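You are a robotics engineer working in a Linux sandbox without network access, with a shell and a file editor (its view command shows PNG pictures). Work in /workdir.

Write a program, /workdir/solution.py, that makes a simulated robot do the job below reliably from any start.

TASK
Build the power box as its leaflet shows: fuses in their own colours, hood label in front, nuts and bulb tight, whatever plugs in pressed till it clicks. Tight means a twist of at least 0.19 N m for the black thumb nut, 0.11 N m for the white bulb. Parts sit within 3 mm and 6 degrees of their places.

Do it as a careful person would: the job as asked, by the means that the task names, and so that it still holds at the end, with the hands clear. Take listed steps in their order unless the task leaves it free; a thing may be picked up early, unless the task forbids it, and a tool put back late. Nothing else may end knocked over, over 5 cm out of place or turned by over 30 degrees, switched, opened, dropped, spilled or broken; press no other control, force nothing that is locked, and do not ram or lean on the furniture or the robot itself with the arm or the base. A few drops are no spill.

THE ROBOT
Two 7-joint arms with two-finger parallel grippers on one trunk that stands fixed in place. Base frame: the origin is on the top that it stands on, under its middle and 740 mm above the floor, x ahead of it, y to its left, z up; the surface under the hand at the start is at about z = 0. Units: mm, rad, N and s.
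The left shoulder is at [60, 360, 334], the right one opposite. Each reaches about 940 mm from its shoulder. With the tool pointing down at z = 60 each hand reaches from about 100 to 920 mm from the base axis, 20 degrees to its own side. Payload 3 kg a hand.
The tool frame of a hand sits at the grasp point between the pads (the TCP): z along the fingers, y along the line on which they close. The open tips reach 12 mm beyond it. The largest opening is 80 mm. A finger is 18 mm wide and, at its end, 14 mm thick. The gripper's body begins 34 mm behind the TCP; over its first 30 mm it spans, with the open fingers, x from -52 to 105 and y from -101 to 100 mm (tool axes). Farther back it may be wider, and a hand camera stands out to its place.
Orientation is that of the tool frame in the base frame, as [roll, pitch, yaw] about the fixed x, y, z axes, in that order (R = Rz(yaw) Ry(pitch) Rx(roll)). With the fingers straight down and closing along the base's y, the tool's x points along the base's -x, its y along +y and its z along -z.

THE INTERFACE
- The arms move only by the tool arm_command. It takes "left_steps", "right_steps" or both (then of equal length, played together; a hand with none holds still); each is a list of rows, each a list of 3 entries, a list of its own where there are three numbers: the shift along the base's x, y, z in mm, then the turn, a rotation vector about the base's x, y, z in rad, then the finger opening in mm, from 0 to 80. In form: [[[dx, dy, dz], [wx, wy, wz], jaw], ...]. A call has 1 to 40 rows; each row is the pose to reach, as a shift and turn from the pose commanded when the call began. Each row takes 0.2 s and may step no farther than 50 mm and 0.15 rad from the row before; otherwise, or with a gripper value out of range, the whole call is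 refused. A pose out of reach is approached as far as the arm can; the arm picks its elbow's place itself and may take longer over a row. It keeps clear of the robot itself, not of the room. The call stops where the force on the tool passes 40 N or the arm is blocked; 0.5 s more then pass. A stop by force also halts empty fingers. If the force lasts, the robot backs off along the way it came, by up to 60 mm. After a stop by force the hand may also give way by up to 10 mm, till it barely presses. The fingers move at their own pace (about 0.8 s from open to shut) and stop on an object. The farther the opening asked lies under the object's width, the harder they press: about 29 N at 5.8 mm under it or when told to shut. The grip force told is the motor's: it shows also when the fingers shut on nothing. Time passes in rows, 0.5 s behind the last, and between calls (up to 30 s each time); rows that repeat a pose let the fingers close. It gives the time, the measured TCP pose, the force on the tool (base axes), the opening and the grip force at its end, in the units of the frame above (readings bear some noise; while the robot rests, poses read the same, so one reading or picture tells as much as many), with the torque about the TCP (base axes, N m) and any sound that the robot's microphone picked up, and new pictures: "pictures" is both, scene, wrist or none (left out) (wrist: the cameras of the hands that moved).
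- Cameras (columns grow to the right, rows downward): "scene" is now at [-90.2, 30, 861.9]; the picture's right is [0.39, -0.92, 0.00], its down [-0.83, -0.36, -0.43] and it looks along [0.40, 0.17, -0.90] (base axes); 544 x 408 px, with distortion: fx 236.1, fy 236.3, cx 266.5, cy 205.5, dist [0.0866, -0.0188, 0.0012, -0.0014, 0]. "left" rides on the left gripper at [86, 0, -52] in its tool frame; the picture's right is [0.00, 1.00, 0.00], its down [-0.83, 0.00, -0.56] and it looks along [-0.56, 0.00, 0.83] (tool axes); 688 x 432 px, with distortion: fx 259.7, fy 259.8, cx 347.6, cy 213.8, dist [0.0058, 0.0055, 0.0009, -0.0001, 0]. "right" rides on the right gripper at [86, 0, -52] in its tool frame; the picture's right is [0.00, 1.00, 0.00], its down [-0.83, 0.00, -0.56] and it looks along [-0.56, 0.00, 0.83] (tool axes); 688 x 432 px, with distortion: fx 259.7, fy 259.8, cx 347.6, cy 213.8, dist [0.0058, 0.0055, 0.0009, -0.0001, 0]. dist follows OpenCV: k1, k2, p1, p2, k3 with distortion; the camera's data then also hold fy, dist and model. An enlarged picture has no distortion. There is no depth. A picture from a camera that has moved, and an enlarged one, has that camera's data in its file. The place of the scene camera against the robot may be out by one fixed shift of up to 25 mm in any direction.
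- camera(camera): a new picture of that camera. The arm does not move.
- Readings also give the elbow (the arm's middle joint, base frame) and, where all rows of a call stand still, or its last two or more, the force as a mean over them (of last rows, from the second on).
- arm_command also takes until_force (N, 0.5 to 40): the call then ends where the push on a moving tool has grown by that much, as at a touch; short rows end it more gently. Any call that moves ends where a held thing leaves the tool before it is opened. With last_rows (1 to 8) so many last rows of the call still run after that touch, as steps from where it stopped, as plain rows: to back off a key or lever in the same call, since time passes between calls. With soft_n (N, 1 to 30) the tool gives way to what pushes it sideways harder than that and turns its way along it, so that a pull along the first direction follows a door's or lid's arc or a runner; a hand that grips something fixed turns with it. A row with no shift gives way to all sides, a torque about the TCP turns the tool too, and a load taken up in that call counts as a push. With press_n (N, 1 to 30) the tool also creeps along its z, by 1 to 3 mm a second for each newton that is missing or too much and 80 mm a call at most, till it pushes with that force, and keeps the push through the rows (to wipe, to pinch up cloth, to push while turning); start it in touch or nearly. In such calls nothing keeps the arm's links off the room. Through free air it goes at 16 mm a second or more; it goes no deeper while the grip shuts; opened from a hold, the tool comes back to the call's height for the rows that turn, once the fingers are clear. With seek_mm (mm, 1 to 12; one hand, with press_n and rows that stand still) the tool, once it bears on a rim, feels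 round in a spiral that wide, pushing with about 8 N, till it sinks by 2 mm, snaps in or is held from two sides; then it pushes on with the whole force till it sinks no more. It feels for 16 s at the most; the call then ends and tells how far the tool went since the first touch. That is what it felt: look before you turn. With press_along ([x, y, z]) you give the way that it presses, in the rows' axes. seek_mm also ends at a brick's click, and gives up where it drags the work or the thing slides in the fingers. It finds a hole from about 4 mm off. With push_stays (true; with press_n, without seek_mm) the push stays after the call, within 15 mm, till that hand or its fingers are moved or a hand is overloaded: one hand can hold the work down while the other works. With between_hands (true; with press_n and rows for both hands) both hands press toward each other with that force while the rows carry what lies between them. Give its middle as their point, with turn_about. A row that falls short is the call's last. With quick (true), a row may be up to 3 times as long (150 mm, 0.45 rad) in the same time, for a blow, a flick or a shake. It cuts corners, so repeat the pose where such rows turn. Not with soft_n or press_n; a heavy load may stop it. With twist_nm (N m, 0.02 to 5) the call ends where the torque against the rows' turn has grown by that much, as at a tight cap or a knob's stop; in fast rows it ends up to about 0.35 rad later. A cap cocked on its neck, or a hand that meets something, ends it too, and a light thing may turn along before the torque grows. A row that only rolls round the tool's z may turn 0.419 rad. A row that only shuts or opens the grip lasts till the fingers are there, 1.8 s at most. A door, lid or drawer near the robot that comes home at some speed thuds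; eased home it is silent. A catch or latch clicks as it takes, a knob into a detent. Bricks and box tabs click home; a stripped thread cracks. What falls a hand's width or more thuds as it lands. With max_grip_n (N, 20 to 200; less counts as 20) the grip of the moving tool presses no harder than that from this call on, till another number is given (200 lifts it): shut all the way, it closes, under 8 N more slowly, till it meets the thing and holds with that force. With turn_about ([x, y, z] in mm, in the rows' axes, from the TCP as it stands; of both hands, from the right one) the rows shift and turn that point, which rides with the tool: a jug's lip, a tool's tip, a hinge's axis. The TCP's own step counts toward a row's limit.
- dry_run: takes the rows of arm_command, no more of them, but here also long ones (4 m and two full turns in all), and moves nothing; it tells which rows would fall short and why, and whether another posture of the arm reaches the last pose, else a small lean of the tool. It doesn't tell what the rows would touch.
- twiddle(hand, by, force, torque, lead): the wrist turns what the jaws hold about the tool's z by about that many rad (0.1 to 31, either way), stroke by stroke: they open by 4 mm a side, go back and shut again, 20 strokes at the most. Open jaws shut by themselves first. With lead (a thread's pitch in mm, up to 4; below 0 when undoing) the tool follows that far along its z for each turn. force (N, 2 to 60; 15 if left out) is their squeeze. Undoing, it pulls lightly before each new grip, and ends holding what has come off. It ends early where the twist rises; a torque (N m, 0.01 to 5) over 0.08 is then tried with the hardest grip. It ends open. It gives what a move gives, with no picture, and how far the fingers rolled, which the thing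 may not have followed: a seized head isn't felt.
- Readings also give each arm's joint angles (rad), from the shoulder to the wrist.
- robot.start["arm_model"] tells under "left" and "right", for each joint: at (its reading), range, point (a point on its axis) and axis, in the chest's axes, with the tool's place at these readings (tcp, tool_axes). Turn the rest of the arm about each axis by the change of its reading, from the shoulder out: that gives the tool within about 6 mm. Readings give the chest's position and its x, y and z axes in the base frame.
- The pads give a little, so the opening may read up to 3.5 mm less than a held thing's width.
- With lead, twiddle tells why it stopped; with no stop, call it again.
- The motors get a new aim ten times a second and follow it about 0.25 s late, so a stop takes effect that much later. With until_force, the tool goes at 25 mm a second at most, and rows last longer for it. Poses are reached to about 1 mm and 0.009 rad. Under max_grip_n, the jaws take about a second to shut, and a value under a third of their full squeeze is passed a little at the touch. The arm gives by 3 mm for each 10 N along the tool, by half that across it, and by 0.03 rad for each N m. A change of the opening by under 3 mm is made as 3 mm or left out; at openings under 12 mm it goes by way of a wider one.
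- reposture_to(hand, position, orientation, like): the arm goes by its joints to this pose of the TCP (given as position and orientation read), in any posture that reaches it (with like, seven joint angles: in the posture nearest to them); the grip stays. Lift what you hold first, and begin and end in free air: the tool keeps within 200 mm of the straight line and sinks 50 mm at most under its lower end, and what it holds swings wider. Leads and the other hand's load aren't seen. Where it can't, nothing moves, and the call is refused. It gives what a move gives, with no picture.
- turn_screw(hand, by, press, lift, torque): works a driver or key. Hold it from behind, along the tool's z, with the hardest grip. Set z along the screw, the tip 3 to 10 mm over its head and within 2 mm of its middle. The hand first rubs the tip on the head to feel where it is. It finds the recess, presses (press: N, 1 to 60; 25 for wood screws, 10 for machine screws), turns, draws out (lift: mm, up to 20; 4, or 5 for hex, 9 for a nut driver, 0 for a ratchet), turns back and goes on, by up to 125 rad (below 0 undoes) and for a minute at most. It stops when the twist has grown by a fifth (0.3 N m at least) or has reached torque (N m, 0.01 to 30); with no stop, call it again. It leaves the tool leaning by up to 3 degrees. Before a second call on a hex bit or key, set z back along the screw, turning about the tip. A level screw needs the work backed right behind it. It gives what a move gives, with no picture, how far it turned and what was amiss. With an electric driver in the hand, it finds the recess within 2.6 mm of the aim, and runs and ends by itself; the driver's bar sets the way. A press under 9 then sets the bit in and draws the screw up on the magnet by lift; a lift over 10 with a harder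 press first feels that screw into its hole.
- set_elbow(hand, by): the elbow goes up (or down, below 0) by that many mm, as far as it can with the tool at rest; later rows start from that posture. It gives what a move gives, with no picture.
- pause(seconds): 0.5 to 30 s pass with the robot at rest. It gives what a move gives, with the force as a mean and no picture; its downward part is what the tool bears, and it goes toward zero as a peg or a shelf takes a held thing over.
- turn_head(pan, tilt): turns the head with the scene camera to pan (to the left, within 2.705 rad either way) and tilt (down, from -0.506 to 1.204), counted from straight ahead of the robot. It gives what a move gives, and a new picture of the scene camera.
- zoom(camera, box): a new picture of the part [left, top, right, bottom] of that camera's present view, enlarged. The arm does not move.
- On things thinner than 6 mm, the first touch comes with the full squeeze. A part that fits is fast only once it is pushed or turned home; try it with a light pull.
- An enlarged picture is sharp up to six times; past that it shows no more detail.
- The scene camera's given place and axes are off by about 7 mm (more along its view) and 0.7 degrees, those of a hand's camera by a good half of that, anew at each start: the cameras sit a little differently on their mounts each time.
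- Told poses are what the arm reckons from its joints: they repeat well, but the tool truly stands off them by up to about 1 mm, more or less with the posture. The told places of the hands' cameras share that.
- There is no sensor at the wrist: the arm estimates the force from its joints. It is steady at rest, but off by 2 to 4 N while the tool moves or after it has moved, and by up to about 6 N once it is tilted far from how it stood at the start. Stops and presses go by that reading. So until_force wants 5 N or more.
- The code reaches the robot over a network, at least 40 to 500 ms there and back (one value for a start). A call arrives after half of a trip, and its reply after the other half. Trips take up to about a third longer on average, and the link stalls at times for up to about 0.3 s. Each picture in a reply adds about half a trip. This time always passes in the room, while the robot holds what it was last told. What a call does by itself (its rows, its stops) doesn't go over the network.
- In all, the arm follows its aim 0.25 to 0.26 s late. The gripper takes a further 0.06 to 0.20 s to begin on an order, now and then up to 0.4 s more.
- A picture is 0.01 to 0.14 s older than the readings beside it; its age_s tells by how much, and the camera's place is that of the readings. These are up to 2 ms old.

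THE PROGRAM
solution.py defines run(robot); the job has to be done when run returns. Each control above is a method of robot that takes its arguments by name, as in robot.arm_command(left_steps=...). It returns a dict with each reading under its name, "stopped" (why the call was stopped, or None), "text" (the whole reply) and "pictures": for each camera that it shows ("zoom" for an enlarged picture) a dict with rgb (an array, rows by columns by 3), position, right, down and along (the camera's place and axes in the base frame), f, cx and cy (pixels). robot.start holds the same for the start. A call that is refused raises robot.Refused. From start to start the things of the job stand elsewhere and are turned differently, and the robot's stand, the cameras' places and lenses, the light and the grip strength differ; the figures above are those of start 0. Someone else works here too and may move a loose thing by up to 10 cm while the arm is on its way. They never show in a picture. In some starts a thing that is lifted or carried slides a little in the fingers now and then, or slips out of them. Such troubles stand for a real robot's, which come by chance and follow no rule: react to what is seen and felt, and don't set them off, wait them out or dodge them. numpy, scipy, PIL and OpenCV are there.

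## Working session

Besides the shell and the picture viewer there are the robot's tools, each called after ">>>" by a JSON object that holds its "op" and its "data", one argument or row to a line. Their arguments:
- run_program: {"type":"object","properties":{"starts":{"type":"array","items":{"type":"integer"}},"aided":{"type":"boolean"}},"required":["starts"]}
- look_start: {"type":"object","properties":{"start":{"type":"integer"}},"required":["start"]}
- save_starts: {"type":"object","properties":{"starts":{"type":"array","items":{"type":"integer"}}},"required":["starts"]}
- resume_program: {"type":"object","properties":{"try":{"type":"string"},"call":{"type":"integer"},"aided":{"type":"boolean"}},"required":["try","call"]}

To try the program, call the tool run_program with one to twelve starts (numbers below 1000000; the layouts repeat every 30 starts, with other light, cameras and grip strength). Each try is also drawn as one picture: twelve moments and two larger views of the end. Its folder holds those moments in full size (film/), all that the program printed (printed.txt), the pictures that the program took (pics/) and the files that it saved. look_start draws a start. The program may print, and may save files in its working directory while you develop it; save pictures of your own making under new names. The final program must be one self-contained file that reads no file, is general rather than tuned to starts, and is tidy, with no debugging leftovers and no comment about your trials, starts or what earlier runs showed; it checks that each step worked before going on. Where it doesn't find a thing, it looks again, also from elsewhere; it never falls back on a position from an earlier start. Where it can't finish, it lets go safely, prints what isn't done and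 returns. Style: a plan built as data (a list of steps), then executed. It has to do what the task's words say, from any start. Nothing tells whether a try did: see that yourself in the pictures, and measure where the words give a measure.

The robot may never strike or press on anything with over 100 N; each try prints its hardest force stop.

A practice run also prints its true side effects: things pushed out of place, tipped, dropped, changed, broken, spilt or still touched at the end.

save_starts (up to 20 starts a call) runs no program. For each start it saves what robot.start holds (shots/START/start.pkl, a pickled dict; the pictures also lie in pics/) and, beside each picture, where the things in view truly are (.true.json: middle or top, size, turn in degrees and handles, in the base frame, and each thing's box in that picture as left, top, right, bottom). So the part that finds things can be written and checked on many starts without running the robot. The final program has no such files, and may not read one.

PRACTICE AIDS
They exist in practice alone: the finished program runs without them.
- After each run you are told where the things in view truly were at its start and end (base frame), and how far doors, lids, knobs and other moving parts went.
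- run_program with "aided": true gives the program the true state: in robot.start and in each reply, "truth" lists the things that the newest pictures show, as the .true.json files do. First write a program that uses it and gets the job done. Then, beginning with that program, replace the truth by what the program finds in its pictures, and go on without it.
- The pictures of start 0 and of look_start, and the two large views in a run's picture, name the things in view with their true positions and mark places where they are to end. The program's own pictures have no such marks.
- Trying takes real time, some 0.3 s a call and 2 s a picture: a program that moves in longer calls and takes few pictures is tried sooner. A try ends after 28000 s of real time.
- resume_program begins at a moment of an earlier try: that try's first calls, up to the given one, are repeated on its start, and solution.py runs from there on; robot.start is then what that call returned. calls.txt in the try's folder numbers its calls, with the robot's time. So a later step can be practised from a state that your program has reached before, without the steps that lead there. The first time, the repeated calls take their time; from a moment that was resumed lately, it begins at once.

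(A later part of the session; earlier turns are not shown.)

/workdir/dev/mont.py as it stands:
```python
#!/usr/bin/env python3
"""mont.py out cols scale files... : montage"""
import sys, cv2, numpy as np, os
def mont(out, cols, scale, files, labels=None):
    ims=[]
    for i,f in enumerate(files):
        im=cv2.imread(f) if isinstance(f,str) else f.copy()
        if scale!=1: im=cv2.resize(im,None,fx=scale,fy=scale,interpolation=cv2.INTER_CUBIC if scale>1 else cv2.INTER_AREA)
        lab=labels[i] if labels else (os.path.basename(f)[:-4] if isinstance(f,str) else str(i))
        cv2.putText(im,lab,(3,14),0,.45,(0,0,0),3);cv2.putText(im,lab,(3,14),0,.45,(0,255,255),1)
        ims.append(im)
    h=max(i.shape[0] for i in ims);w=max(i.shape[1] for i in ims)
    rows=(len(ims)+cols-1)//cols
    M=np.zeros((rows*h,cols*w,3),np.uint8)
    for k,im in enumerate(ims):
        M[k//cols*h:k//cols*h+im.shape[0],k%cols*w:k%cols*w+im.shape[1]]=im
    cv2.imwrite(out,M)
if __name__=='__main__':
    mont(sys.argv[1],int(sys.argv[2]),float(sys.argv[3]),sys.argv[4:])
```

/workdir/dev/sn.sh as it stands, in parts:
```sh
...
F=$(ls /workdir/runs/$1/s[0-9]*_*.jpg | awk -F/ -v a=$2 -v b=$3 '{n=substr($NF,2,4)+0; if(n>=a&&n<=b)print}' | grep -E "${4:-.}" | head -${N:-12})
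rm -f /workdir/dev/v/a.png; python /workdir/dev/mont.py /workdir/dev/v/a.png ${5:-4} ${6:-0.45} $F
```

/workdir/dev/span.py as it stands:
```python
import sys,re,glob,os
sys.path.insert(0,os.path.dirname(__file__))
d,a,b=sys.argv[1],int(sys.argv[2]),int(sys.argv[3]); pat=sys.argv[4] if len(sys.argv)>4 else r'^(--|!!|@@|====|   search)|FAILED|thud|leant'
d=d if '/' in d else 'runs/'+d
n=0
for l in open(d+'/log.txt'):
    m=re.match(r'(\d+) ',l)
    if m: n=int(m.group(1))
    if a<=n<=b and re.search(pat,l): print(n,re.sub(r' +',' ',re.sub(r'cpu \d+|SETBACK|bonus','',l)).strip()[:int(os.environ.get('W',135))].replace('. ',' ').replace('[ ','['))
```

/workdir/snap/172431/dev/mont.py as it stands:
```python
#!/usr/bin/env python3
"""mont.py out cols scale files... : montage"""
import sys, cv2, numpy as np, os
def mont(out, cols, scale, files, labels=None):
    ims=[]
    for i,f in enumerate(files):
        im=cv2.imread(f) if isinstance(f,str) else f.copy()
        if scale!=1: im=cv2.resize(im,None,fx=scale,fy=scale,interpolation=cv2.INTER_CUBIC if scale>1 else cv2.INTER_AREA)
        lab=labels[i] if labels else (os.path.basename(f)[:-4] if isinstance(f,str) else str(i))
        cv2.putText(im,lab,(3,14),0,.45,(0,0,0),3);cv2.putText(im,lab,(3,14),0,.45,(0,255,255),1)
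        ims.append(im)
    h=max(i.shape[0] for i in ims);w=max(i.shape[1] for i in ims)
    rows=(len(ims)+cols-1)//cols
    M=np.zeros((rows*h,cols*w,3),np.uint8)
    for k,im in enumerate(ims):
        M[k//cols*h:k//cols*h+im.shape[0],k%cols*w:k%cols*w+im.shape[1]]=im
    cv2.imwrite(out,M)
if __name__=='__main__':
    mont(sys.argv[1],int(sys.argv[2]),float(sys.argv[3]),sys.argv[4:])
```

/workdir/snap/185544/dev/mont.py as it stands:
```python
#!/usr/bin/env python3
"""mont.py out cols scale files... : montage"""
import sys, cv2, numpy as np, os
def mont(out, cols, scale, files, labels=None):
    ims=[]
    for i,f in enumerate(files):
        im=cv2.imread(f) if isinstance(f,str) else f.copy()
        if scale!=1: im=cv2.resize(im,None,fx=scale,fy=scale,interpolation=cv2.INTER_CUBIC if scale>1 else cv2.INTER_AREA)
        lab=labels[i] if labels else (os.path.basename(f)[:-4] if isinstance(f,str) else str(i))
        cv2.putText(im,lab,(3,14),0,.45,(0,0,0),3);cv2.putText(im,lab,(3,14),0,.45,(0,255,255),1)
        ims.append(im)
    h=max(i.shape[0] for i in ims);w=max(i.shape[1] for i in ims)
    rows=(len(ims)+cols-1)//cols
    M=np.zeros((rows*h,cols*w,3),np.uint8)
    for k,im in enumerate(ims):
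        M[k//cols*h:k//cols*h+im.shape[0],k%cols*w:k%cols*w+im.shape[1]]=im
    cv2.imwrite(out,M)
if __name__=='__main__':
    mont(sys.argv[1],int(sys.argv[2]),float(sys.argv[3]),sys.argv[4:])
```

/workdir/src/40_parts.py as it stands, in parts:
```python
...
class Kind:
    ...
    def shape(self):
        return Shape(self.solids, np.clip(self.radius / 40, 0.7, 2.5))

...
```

View /workdir/dev/v/a.png

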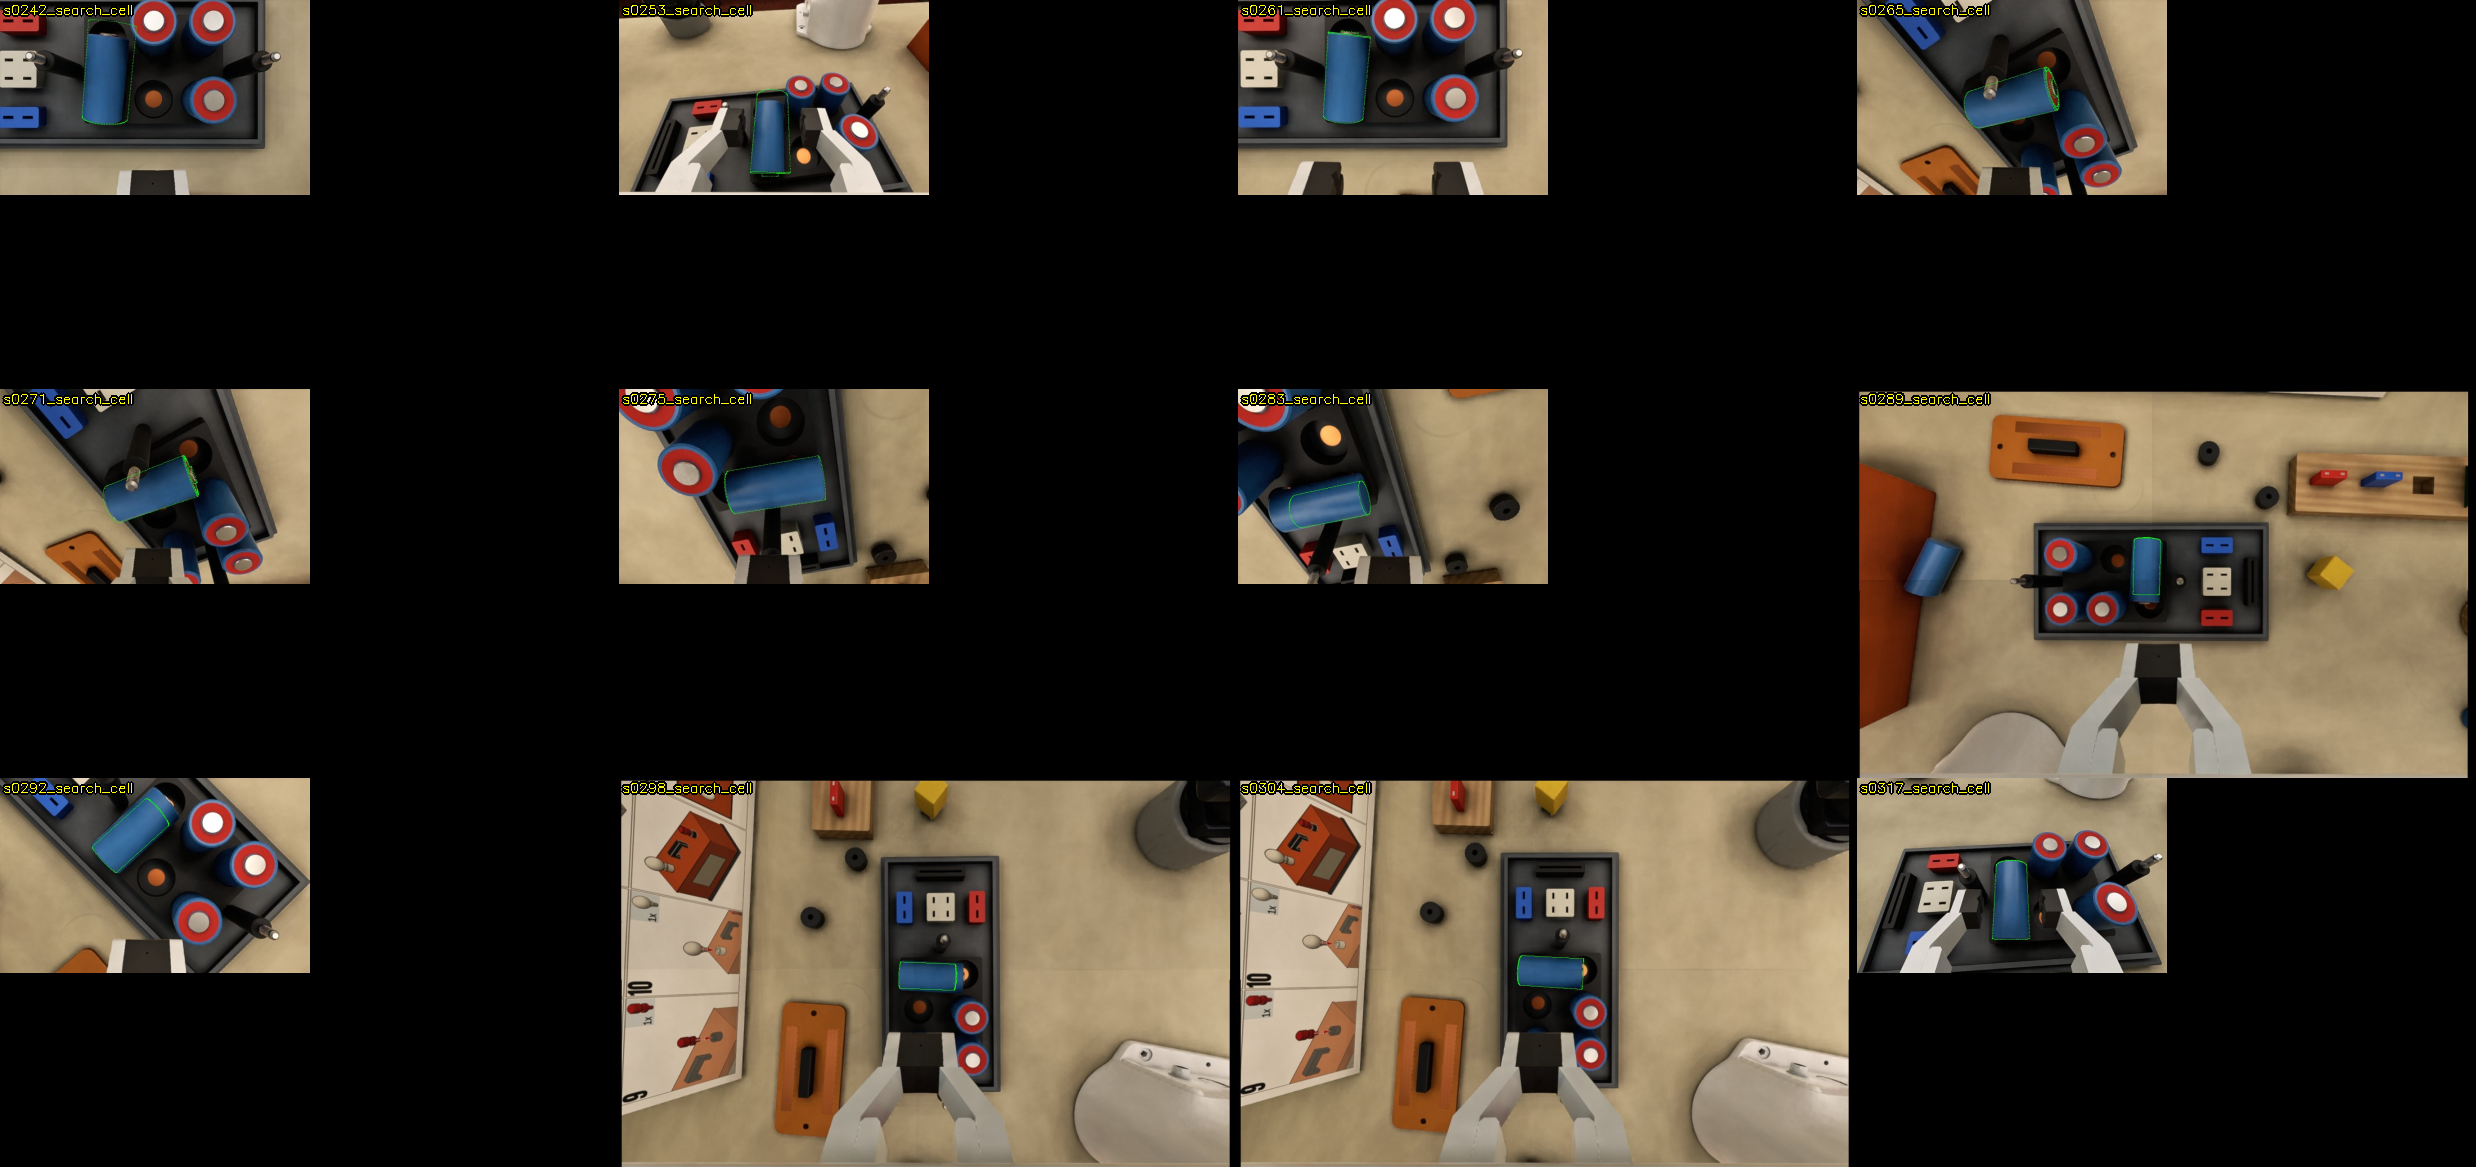

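```bash
cd /workdir && python - <<'E'
s=open('dev/mont.py').read()
s=s.replace("        if scale!=1: im=","        if im.shape[1]>700 and isinstance(f,str) and f.endswith('.jpg'): im=cv2.resize(im,(688,432),interpolation=cv2.INTER_AREA)\n        if scale!=1: im=")
open('dev/mont.py','w').write(s)
E
grep -h "along" runs/052_*/log.txt | grep -v False | sort | uniq -c | head; grep -h "along" runs/052_*/log.txt | grep -c False; grep -n -B6 "stuck in the bulb" runs/052_start17/log.txt | cut -c1-150; ls dev/t*.py; sed -n '/^class Relief/,/^def find_route/p' src/60_room.py | head -120
```

```text
      1    along bulb stand True 0.00 n0 0.71 n88
      1    along leaflet True 0.76 n78 0.89 n66
      1    along rack True 0.19 n180 0.62 n175
      1    along rack True 0.47 n129 0.58 n139
51
1836-1522 arm_co r 1x(0.0 0.0 0.0 r0.0 j0) -> t 2827.5 216.9 -182.9 51.4 F -0.7 -2.5 -0.8 w 42.9 34.0 Tz -0.19
1837-1523 arm_co r 1x(0.0 0.0 10.0 r0.0 j0) -> t 2828.6 216.6 -183.1 61.2 F 0.1 1.5 -1.5 w 42.9 34.8 Tz -0.14
1838-   along bulb stand True 0.00 n0 0.71 n88
1839-1525 arm_co r 1x(0.4 0.1 -9.7 r0.1 j0) -> t 2830.3 217.1 -182.4 51.5 F -0.5 1.0 2.4 w 42.9 34.9 Tz 0.12
1840-1526 arm_co r 1x(0.0 0.0 0.0 r0.0 j49) -> t 2832.2 217.2 -182.3 51.6 F -1.1 0.8 0.3 w 49.9 0.1 Tz 0.13
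1841-1527 arm_co r 1x(0.0 0.0 40.0 r0.0 j49) -> t 2833.3 216.8 -182.7 92.1 F 1.3 -1.8 -2.7 w 49.9 0.1 Tz -0.4
1842:!! SETBACK the bulb is stuck in the bulb stand
dev/t.py
dev/t1.py
dev/t10.py
dev/t11.py
dev/t2.py
dev/t3.py
dev/t4.py
dev/t5.py
dev/t6.py
dev/t7.py
dev/t8.py
dev/t9.py
dev/tags.py
dev/tplan.py
dev/tr.py
dev/tri.py
dev/tsearch.py
class Relief:
    """Things as maps of their heights."""

    CORNER, SIZE = np.array([-400, -1000]), (2000, 1400)

    def __init__(self, items):
        self.maps, self.outlines = {}, []
        for kind, frame in items:
            for solid in (s for s in kind.solids if not s.mark):
                rings = frame(solid.rings)
                for layer in zip(rings[:-1], rings[1:]):
                    points = np.vstack(layer)
                    hull = cv2.convexHull(np.round((points[:, :2] - self.CORNER) * 16).astype(np.int32))
                    self.outlines.append((10 * points[:, 2].max(), hull))
        self.outlines.sort(key=lambda outline: outline[0])

    def heights(self, points, margin):
        """The greatest height within `margin` of each point's place."""
        if margin not in self.maps:
            self.maps[margin] = grid = np.zeros(self.SIZE, np.uint16)
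            for top, hull in self.outlines:
                cv2.fillConvexPoly(grid, hull, top, shift=4)
                cv2.polylines(grid, [hull], True, top, max(1, int(2 * margin - 1)), shift=4)
        cells = np.clip(points[..., :2] - self.CORNER + 0.5, 0, np.array(self.SIZE[::-1]) - 1).astype(int)
        return self.maps[margin][cells[..., 1], cells[..., 0]] / 10


@dataclass
class Room:
    """Obstacles: the things' relief, and the robot's tall bodies as rods (end, end, radius)."""
    relief: Relief
    rods: list

    def over(self, points, beside, above):
        return (points[..., 2] - self.relief.heights(points, beside) > above).all(-1)

    def berth(self, points, radii=0):
        """For each set of balls, how far it stays from the rods."""
        gap = np.full(len(points), np.inf)
        for a, b, radius in self.rods:
            offsets, span = points - np.reshape(a, (-1, 1, 3)), np.reshape(np.subtract(b, a), (-1, 3, 1))
            along, square = (offsets @ span)[..., 0], (span * span).sum(1)
            share = np.clip(along / square, 0, 1)
            squares = np.einsum("nij,nij->ni", offsets, offsets) + share * (share * square - 2 * along)
            gap = np.minimum(gap, (np.sqrt(np.abs(squares)) - radii).min(1) - radius)
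        return gap

    def hand_berth(self, places, axes):
        return self.berth(placed(HAND_BALLS[:, :3], places, axes), HAND_BALLS[:, 3])

    def arm_berth(self, chain, q):
        """How far the links stay from the rods, and from folding up; minus infinity where they come near a thing."""
        balls, folding = chain.balls(q), 120 * (chain.high[3] - 0.14 - q[:, 3])
        return np.where(self.over(balls, 62, 62), np.minimum(self.berth(balls[:, 3:], LINK_RADII[3:]), folding), -np.inf)

    def load_berth(self, chain, q, points):
        """How far the points of a load stay from the rods and from the arm's own shoulder; rods are a little too fat for that."""
        return Room(None, self.rods + chain.rods(q)[:3]).berth(np.broadcast_to(points, (len(q), *points.shape[-2:]))) + 10

    def whole_berth(self, chain, q, load):
        tools = chain.forward(q)[:2]
        return np.minimum.reduce([self.arm_berth(chain, q), self.hand_berth(*tools), self.load_berth(chain, q, placed(load[::3], *tools))])

    def fits_load(self, places, axes, opening, load, margin):
        """Whether the hand and the points of its load keep a margin from everything."""
        return self.fits_hand(places, axes, opening, margin, margin) & self.over(placed(load, places, axes), margin, margin)

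    def fits_hand(self, places, axes, opening, margin, drop=1.5):
        """Whether the fingers keep `margin` aside and `drop` above everything, and the palm somewhat more."""
        free = self.over(placed(finger_skin(opening), places, axes), margin, drop)
        free[free] = self.over(placed(PALM_SKIN, places[free], axes[free]), margin + 2, max(drop, margin + 2))
        return free

    def crowding(self, places, axes, opening):
        """A cost for each pose of the hand: nothing with ample room, infinite where it would touch."""
        cost, tight = np.full(len(places), np.inf), tightness(self.hand_berth(places, axes))
        left = np.flatnonzero(np.isfinite(tight))
        for margin, price in ((1.5, 3.0), (4, 1.0), (9, 0.3), (16, 0.0)):
            left = left[self.fits_hand(places[left], axes[left], opening, margin)]
            cost[left] = price
        return cost + tight


def tightness(berth):
    """The cost of coming this near the robot's own body; near the limit the robot has the last word."""
    return np.interp(berth, (-8, 0, 7, 14, 30), (13, 7, 2, 0.6, 0), left=np.inf)


def postures(chain, room, places, axes, rise, load):
    """The least awkward clear posture for each tool pose, from which the tool can also rise, and its cost.

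    `load` holds the points of a large part that the tool has at all these poses, if any."""
    best, cost = np.zeros((len(places), 7)), np.full(len(places), np.inf)
    todo = np.flatnonzero(np.linalg.norm(places - chain.shoulder, axis=1) < 960)
    for swings, relax, enough in (((0,), True, 0.8), ((1, -1), True, 0.8), ((1.9, -1.9), True, 2.5), ((1.5, -1.5), False, 0)):
        if len(todo) == 0:
            break
        index = np.tile(todo, len(swings))
        q = np.vstack([chain.seeds(places[todo], axes[todo], swing) for swing in swings])
        q, good = chain.solve(places[index], axes[index], q, 45, relax)
        berth = room.arm_berth(chain, q)
        good &= chain.margin(q) > 0.08
        if rise and good.any():
            raised = places[index[good]] + rise * Z, axes[index[good]]
            above, reached = chain.solve(*raised, q[good], 12, relax=False)
            berth[good] = np.minimum.reduce([berth[good], room.arm_berth(chain, above), room.hand_berth(*raised) + 6])
            if load is not None:
                berth[good] = np.minimum(berth[good], room.load_berth(chain, above, load + rise * Z))
            good[good] = reached & (chain.margin(above) > 0.05)
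        for i, posture, strain in zip(index[good], q[good], (chain.strain(q)[0] + tightness(berth))[good]):
            if strain < cost[i]:
                best[i], cost[i] = posture, strain
        todo = todo[cost[todo] > enough]
    return best, cost


def swings_clear(chain, room, start, end, opening, load):
    """Whether the arm, with the points of its load, can go straight by its joints between two postures."""
    q = start + np.linspace(0, 1, 5 + int(np.abs(end - start).max() / 0.035))[:, None] * (end - start)
    places, axes, _, _ = chain.forward(q)
```

```bash
cd /workdir && sed -n '/^def swings_clear/,/^# Choosing grasps/p' src/60_room.py; grep -l "ex_" dev/t*.py; cat dev/t5.py | head -30; ls runs/052_start17/s152[0-9]* runs/052_start17/s091*along*; rm -f dev/v/a.png; python dev/mont.py dev/v/a.png 2 0.6 runs/052_start17/s152*along* runs/052_start17/s091*along*
```

```text
def swings_clear(chain, room, start, end, opening, load):
    """Whether the arm, with the points of its load, can go straight by its joints between two postures."""
    q = start + np.linspace(0, 1, 5 + int(np.abs(end - start).max() / 0.035))[:, None] * (end - start)
    places, axes, _, _ = chain.forward(q)
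    berth = room.whole_berth(chain, q, load)
    gone = np.abs(q - start).max(1), np.abs(q - end).max(1)
    if (berth < np.minimum.reduce([np.full(len(q), OPEN), berth[0] - 2 + 30 * gone[0], berth[-1] - 2 + 30 * gone[1]])).any():
        return False
    return berth.min() > -20 and all(room.fits_load(places[some], axes[some], opening, load, margin).all()
                                     for some, margin in ((slice(None), 4), (np.minimum(*gone) > 0.12, 16)))


def mild_swings(chain, start, end):
    """Postures that cut a swing into parts in which the tool strays little from a straight line."""
    places = chain.forward(start + np.linspace(0, 1, 15)[:, None] * (end - start))[0]
    line = places[0] + np.linspace(0, 1, 15)[:, None] * (places[-1] - places[0])
    if np.linalg.norm(places - line, axis=1).max() < 140 and places[:, 2].min() > line[:, 2].min() - 30:
        return [end]
    return mild_swings(chain, start, (start + end) / 2) + mild_swings(chain, (start + end) / 2, end)


def climb(chain, room, q, opening, load):
    """The postures by which the tool gets up and into the open without turning, in short steps."""
    def merit(places, q):
        berth = room.whole_berth(chain, q, load)
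        return places[:, 2] + 3 * np.minimum(berth - OPEN, 0), berth

    tool, path = chain.pose(q), [q]
    axes, ((best,), (berth,)) = np.tile(tool.R, (len(STEPS), 1, 1)), merit(tool.p[None], q[None])
    while tool.p[2] < 450 and len(path) < 30:
        places = tool.p + STEPS
        q, good = chain.solve(places, axes, np.tile(path[-1], (len(STEPS), 1)), 8, relax=False)
        merits, berths = merit(places, q)
        good &= (chain.margin(q) > min(0.03, chain.margin(path[-1]) - 0.01)) & (berths > min(berth - 1, 12))
        for between in (places[1:], tool.p + STEPS[1:] / 2):
            good[1:] &= room.fits_load(between, axes[1:], opening, load, 4)
        k = np.where(good, merits, -np.inf).argmax()
        if not good[k] or merits[k] < best + 1:
            break
        tool, best, berth = Frame(places[k], tool.R), merits[k], berths[k]
        path.append(q[k])


def branch_pairs(chain, room, trees, opening, load):
    """Yields pairs of branches, one of each of two trees of postures, while the trees grow toward each other at random."""
    yield from list(zip(*trees))
    rng = np.random.default_rng(0)
    for side in [0, 1] * 300:
        stem, aim = (tree[rng.integers(len(tree))] for tree in (trees[side], trees[1 - side]))
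        q = stem[-1] + rng.uniform(0, 0.5) * (aim[-1] - stem[-1]) + rng.normal(0, 0.3, (1, 7))
        if (chain.margin(q) > 0.1 and room.whole_berth(chain, q, load) > OPEN + 5
                and room.fits_load(*chain.forward(q)[:2], opening, load, 30) and swings_clear(chain, room, stem[-1], q[0], opening, load)):
            trees[side].append([*stem, q[0]])
            yield (trees[side][-1], min(trees[1 - side], key=lambda branch: np.abs(branch[-1] - q).sum()))[::1 - 2 * side]


def find_route(chain, room, start, end, opening, load):
    """A route between two postures: the tool's places on the way up, postures to swing through, and places on the way down.

    Each branch that leads out from an end begins with the number of climbing steps before it."""
    def first_open(side, level):
        return min([len(paths[side]) - 1, *np.flatnonzero(is_open[side] & (places[side][:, 2] > level))])

    paths = [climb(chain, room, q, opening, load) for q in (start, end)]
    places, is_open = [chain.forward(path)[0] for path in paths], [room.whole_berth(chain, path, load) >= OPEN for path in paths]
    steps = sorted({(first_open(0, level), first_open(1, level)) for level in range(0, 480, 30)})
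    trees = [[[k, path[k]] for k in counts] for path, counts in zip(paths, zip(*steps))]
    for (i, *out), (j, *back) in branch_pairs(chain, room, trees, opening, load):
        if swings_clear(chain, room, out[-1], back[-1], opening, load):
            corners = out + back[::-1]
            for k in range(len(corners) - 2, 0, -1):
                if swings_clear(chain, room, corners[k - 1], corners[k + 1], opening, load):
                    del corners[k]
            return places[0][1:i + 1], [q for leg in zip(corners, corners[1:]) for q in mild_swings(chain, *leg)], places[1][j::-1]


# ---------------------------------------------------------------------------
# Choosing grasps
from harness import *
b=restore(None,'/workdir/runs/'+sys.argv[1]+'.pkl'); step=PLAN[len(b.built)]
thing=[t for t in b.things if t.kind is step.part and t.carrier and t not in b.built][0]
seat, rooms = b.seat(step), b.rooms(thing)
ways = Stop(step.part.holds[0], Frame((*thing.middle[:2], seat.p[2] + 3), seat.R), rooms).all_ways()
for c,s,w in sorted((sweep(way, rooms[way.arm]) for way in ways), key=lambda o: o[0])[:30:2]:
    r=rooms[w.arm]
    print(w.arm.side,'%.1f %.1f stroke %.0f'%(c,w.cost,np.degrees(s)),'yaw %.0f'%w.tool.yaw,w.q,'arm %.0f hand %.0f'%(r.arm_berth(w.arm.chain,w.q[None])[0],r.hand_berth(*stacked([w.tool]))[0]))
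print([a.parking for a in b.arms])
runs/052_start17/s0913_along.jpg
runs/052_start17/s1524_along.jpg
```

View /workdir/dev/v/a.png

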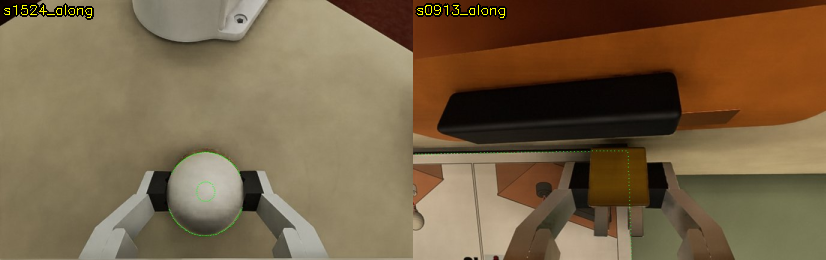

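```bash
cd /workdir && W=190 python dev/span.py 052_start8 1835 1856 '^[0-9]|!!' | tail -12 | head -8; echo; W=190 python dev/span.py 052_start17 1385 1408 '^[0-9]|!!' | tail -14 | head -6;  echo; W=230 python dev/span.py 052_start28 1280 1300 '^[0-9]|!!' | head -9
```

```text
1855 !! the other arm can't make room
1855 !! the other arm can't make room
1855 !! the other arm can't make room
1855 !! the other arm can't make room
1855 !! there is no clear way
1855 !! the other arm can't make room
1855 !! the other arm can't make room
1855 !! the other arm can't make room

1390 !! the thumb nut is out of reach
1395 1395 repost l -> t 2588.2 676.9 412.9 193.8 F -1.5 1.5 -1.5 w 30.8 0.0 Tz 0.07 q -0.305 0.346 0.11 2.063 1.035 0.756 0.443
1396 1396 arm_co l 1x(0.3 -0.9 -0.3 r0.4 j31) -> t 2589.3 677.6 411.5 193.4 F -2.0 1.5 -1.0 w 30.8 0.0 Tz 0.16
1401 1401 repost l -> t 2596.9 668.3 426.6 215.3 F -0.8 -0.4 0.2 w 30.8 0.1 Tz -0.09 q -0.063 0.222 -0.075 2.258 -0.553 0.239 -1.148
1402 1402 arm_co l 1x(0.4 -0.9 0.2 r0.1 j31) -> t 2598.1 668.8 425.1 215.4 F -1.3 -0.1 0.0 w 30.8 0.0 Tz -0.1
1407 1407 arm_co l 1x(0.0 0.0 40.0 r0.0 j31) -> t 2611.9 668.9 425.5 255.6 F -2.0 -2.3 0.3 w 30.8 0.1 Tz -0.05

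1284 1284 repost r -> t 1926.7 240.5 175.5 88.3 F 0.1 1.8 0.7 w 30.6 0.0 Tz -0.02 q 1.262 0.585 0.04 1.861 -0.246 1.063 -0.353
1285 1285 arm_co r 2x(-51.5 0.2 -21.2 r0.0 j31) -> t 1927.8 188.7 175.6 67.3 F 1.1 2.2 1.4 w 30.6 0.1 Tz -0.03
1286 1286 arm_co r 1x(0.3 30.1 -0.2 r0.1 j31) -> t 1928.8 189.3 193.0 67.1 F 0.6 1.8 0.9 w 30.6 0.1 right hand out of reach, approached as far as the arm can: row 1 (row 1: the arm would meet the other arm; short by 13.0 mm and 0.0 rad
1287 1287 arm_co r 1x(-0.3 12.7 -0.0 r0.2 j31) -> t 1929.7 189.4 192.9 67.2 F 0.7 1.8 0.8 w 30.6 0.0 right hand out of reach, approached as far as the arm can: row 1 (row 1: the arm would meet the other arm; short by 13.0 mm and 0.0 ra
1287 !! the arm didn't get where it was sent
1288 1288 arm_co r 8x(42.1 -21.5 200.9 r0.0 j31) -> t 1940.9 231.2 171.3 268.2 F -0.1 3.2 0.9 w 30.6 0.1 Tz -0.04
1289 1289 repost r -> t 1943.9 580.6 -142.1 296.8 F 1.1 0.9 0.4 w 30.6 0.0 Tz 0.06 q 0.407 0.239 0.042 1.81 -0.157 1.365 -0.314
1290 1290 repost r -> t 1946.3 567.6 -616.8 328.1 F -0.3 1.5 0.4 w 30.6 0.2 Tz -0.04 q -0.445 0.176 0.007 1.82 -0.096 1.332 -0.211
1291 1291 repost r -> t 1948.6 193.1 -916.4 358.9 F -0.8 0.9 0.6 w 30.6 0.0 Tz 0.0 q -1.332 0.113 0.012 1.836 -0.051 1.29 -0.11
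```

```bash
cd /workdir && grep -E '^[0-9]' runs/052_start8/log.txt | tail -7 | cut -c1-220; echo; grep -E '^[0-9]' runs/052_start28/log.txt | sed -n '/^1296 /,/^1304 /p' | cut -c1-330
```

```text
1851 arm_co r 1x(0.0 0.0 40.0 r0.0 j0) -> t 2697.9 717.4 -553.0 165.7 F -0.2 -0.8 2.0 w 0.0 34.4 Tz 0.03
1852 arm_co r 1x(0.0 0.0 40.0 r0.0 j0) -> t 2702.1 717.0 -553.4 205.1 F -0.5 -0.6 1.4 w 0.0 35.4 Tz 0.14
1853 arm_co r 1x(0.0 0.0 40.0 r0.0 j0) -> t 2706.7 716.9 -552.9 245.0 F 0.4 0.6 1.1 w 0.0 34.5 Tz 0.14
1854 arm_co r 1x(0.0 0.0 40.0 r0.0 j0) -> t 2711.2 717.4 -553.3 285.2 F 0.7 0.3 2.0 w 0.0 34.8 Tz 0.14
1855 arm_co r 2x(0.0 0.0 50.0 r0.0 j0) -> t 2719.1 716.6 -552.9 334.8 F 0.3 -0.1 1.0 w 0.0 34.8 Tz 0.05
1856 arm_co r 2x(0.0 0.0 50.0 r0.0 j0) -> t 2750.1 716.8 -553.1 385.5 F 0.2 0.1 1.2 w 0.0 34.3 Tz -0.08
1857 arm_co r 2x(0.0 0.0 50.0 r0.0 j0) -> t 2751.2 717.1 -552.9 435.1 F -0.6 0.2 1.2 w 0.0 34.5 Tz 0.04

1296 repost l  -> t 1957.8 550.6 256.1 279.9 F -0.2 -2.6 -3.2 w 0.0 33.8 Tz 0.65 q -0.456 -0.15 0.489 2.464 -1.969 -0.066 1.41
1297 repost l  -> t 1960.2 223.6 127.6 179.3 F -1.0 -0.3 -0.9 w 0.0 34.2 Tz 0.16 q -0.332 -0.309 1.065 2.674 -2.519 -0.565 1.773
1298 arm_co l 1x(0.0 0.0 0.0 r0.0 j31) -> t 1961.5 223.6 127.6 179.3 F -1.1 -0.3 -1.2 w 30.9 0.0 Tz 0.16
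1299 arm_co l 4x(-34.7 55.5 -85.5 r0.0 j31) -> t 1963.4 188.8 183.1 93.9 F 0.3 -0.4 -1.9 w 30.9 0.0 Tz 0.25
1300 arm_co l 1x(0.1 21.3 -21.3 r0.1 j31) -> t 1964.6 189.9 203.6 72.4 F 0.0 -0.9 -1.7 w 30.9 0.1 Tz 0.17
1302 arm_co l 4x(16.6 -59.6 89.8 r0.0 j31) -> t 1966.7 189.0 202.2 74.5 F 0.0 -1.7 -2.4 w 30.9 0.0 left hand out of reach, approached as far as the arm can: row 1 (row 1: the arm would meet the robot's body; short by 27.0 mm and 0.0 rad) Tz 0.15
1303 arm_co l 5x(18.1 -81.3 111.1 r0.0 j31) -> t 1968.0 189.0 202.2 74.5 F 0.1 -1.7 -2.4 w 30.9 0.0 left hand out of reach, approached as far as the arm can: row 1 (row 1: the arm would meet the robot's body; short by 30.0 mm and 0.0 rad) Tz 0.16
1304 arm_co l 5x(17.6 -81.4 110.9 r0.0 j31) -> t 1969.2 189.0 202.2 74.5 F 0.0 -1.6 -2.4 w 30.9 0.0 left hand out of reach, approached as far as the arm can: row 1 (row 1: the arm would meet the robot's body; short by 30.0 mm and 0.0 rad) Tz 0.16
```

```bash
cd /workdir && cat > solution.py <<'E'
import numpy as np
def run(robot):
    def show(n,r): print(n,r['left_position'],r['left_joint angles'],r['left_elbow'],[l[:150] for l in r['text'].split('\n') if 'reach' in l or 'stopped' in l])
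    show('s',robot.start)
    try: show('elbow',robot.set_elbow(hand='left',by=30))
    except robot.Refused as e: print(str(e)[:200])
    show('up',robot.arm_command(left_steps=[[[0,0,15],[0,0,0],31]]))
    try: show('elbow',robot.set_elbow(hand='left',by=-30))
    except robot.Refused as e: print(str(e)[:200])
    show('up',robot.arm_command(left_steps=[[[0,0,15],[0,0,0],31]]))
    show('x',robot.arm_command(left_steps=[[[15,0,5],[0,0,0],31]]))
    show('up',robot.arm_command(left_steps=[[[0,0,15],[0,0,0],31]]))
    try: show('rep',robot.reposture_to(hand='left',position=[400,200,300],orientation=[3.14,0,3.14]))
    except robot.Refused as e: print(str(e)[:200])
E
```

```text
(no output)
```

>>> {"op": "resume_program", "data": {
  "try": "runs/052_start28",
  "call": 1304
}}

```text
start 28: the program ran to its end; ended at 1973 s after 7 calls; force stops 1, the hardest at 40 N; side effects: bb nut on the floor; picture: runs/053_start28/film.png
truly, at the start (base frame, mm): power box chassis middle [214.0, 103.0, 51.0], turned 3.0 degrees; large blue cell middle [245.0, 257.0, 34.0], turned -17.0 degrees; large blue cell middle [375.0, -160.0, 34.0], turned 5.0 degrees; large blue cell middle [347.0, -68.0, 34.0], turned 4.0 degrees; large blue cell middle [128.0, -43.0, 34.0], turned -134.0 degrees; large blue cell middle [223.0, -37.0, 34.0], turned -96.0 degrees; large blue cell middle [178.0, -150.0, 34.0], turned 148.0 degrees; contact plate middle [468.0, 338.0, 9.0], turned -85.0 degrees; red fuse middle [445.0, 80.0, 25.0], turned -90.0 degrees; blue fuse middle [445.0, 20.0, 25.0], turned -90.0 degrees; yellow relay middle [540.0, -125.0, 20.0], turned 75.0 degrees; charger board middle [445.0, -89.0, 34.0], turned -90.0 degrees; black thumb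 nut middle [336.0, 222.0, 8.0], turned -84.0 degrees; black thumb nut middle [406.0, 197.0, 8.0], turned -115.0 degrees; orange hood middle [256.0, 490.0, 68.0], turned -100.0 degrees; red isolator plug middle [494.0, -201.0, 21.0], turned 116.0 degrees
truly, at the end (base frame, mm): power box chassis middle [214.0, 102.0, 51.0], turned 3.0 degrees; contact plate middle [173.0, 100.0, 91.0], turned -177.0 degrees; red fuse middle [230.0, 17.0, 10.0], turned -178.0 degrees; blue fuse middle [384.0, 175.0, 15.0], turned 45.0 degrees; yellow relay middle [291.0, 106.0, 38.0], turned -177.0 degrees; charger board middle [332.0, 108.0, 43.0], turned 3.0 degrees; black thumb nut middle [199.0, -318.0, 13.0], turned -76.0 degrees; orange hood middle [256.0, 490.0, 68.0], turned -100.0 degrees; red isolator plug middle [494.0, -201.0, 21.0], turned 116.0 degrees; white bulb middle [353.0, -248.0, 33.0], turned -14.0 degrees; power box leaflet middle [641.0, 288.0, 133.0], turned -92.0 degrees; wooden fuse holder middle [445.0, -30.0, 10.0], turned -90.0 degrees
s [205.7, 111.5, 194.4] [-0.037, -0.257, 0.911, 2.623, -2.705, -0.576, 2.079] [30.8, 294.1, 652.0] ['left hand out of reach, approached as far as the arm can: row 1 (row 1: joint 6, 7 at its end (1 is at the shoulder); short by 29.0 mm and 0.0 rad)']
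elbow [205.5, 111.8, 194.3] [-0.023, -0.264, 0.892, 2.632, -2.691, -0.571, 2.061] [29.0, 295.0, 652.9] ['left hand out of reach, approached as far as the arm can: row 1']
up [205.8, 111.7, 195.5] [-0.021, -0.267, 0.89, 2.63, -2.69, -0.574, 2.059] [27.8, 294.9, 653.1] ['left hand out of reach, approached as far as the arm can: row 1 (row 1: joint 6, 7 at its end (1 is at the shoulder); short by 14.0 mm and 0.0 rad)']
elbow [205.8, 111.7, 195.5] [-0.021, -0.265, 0.89, 2.63, -2.69, -0.574, 2.059] [27.8, 294.9, 653.1] ['left hand out of reach, approached as far as the arm can: row 1']
up [206.2, 112.2, 197.0] [-0.007, -0.276, 0.866, 2.637, -2.676, -0.574, 2.039] [26.0, 297.0, 653.0] ['left hand out of reach, approached as far as the arm can: row 1 (row 1: joint 6, 7 at its end (1 is at the shoulder); short by 14.0 mm and 0.0 rad)']
x [221.0, 112.2, 200.7] [0.007, -0.232, 0.831, 2.601, -2.744, -0.574, 2.079] [41.1, 299.0, 653.9] []
up [221.0, 112.3, 200.7] [0.007, -0.232, 0.831, 2.601, -2.744, -0.574, 2.079] [41.1, 299.0, 653.9] ['left hand out of reach, approached as far as the arm can: row 1 (row 1: joint 6, 7 at its end (1 is at the shoulder); short by 17.0 mm and 0.0 rad)']
rep [400.2, 199.9, 299.6] [1.306, -0.717, -0.817, 2.623, -0.56, 1.122, 0.895] [75.0, 535.0, 609.1] []
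```

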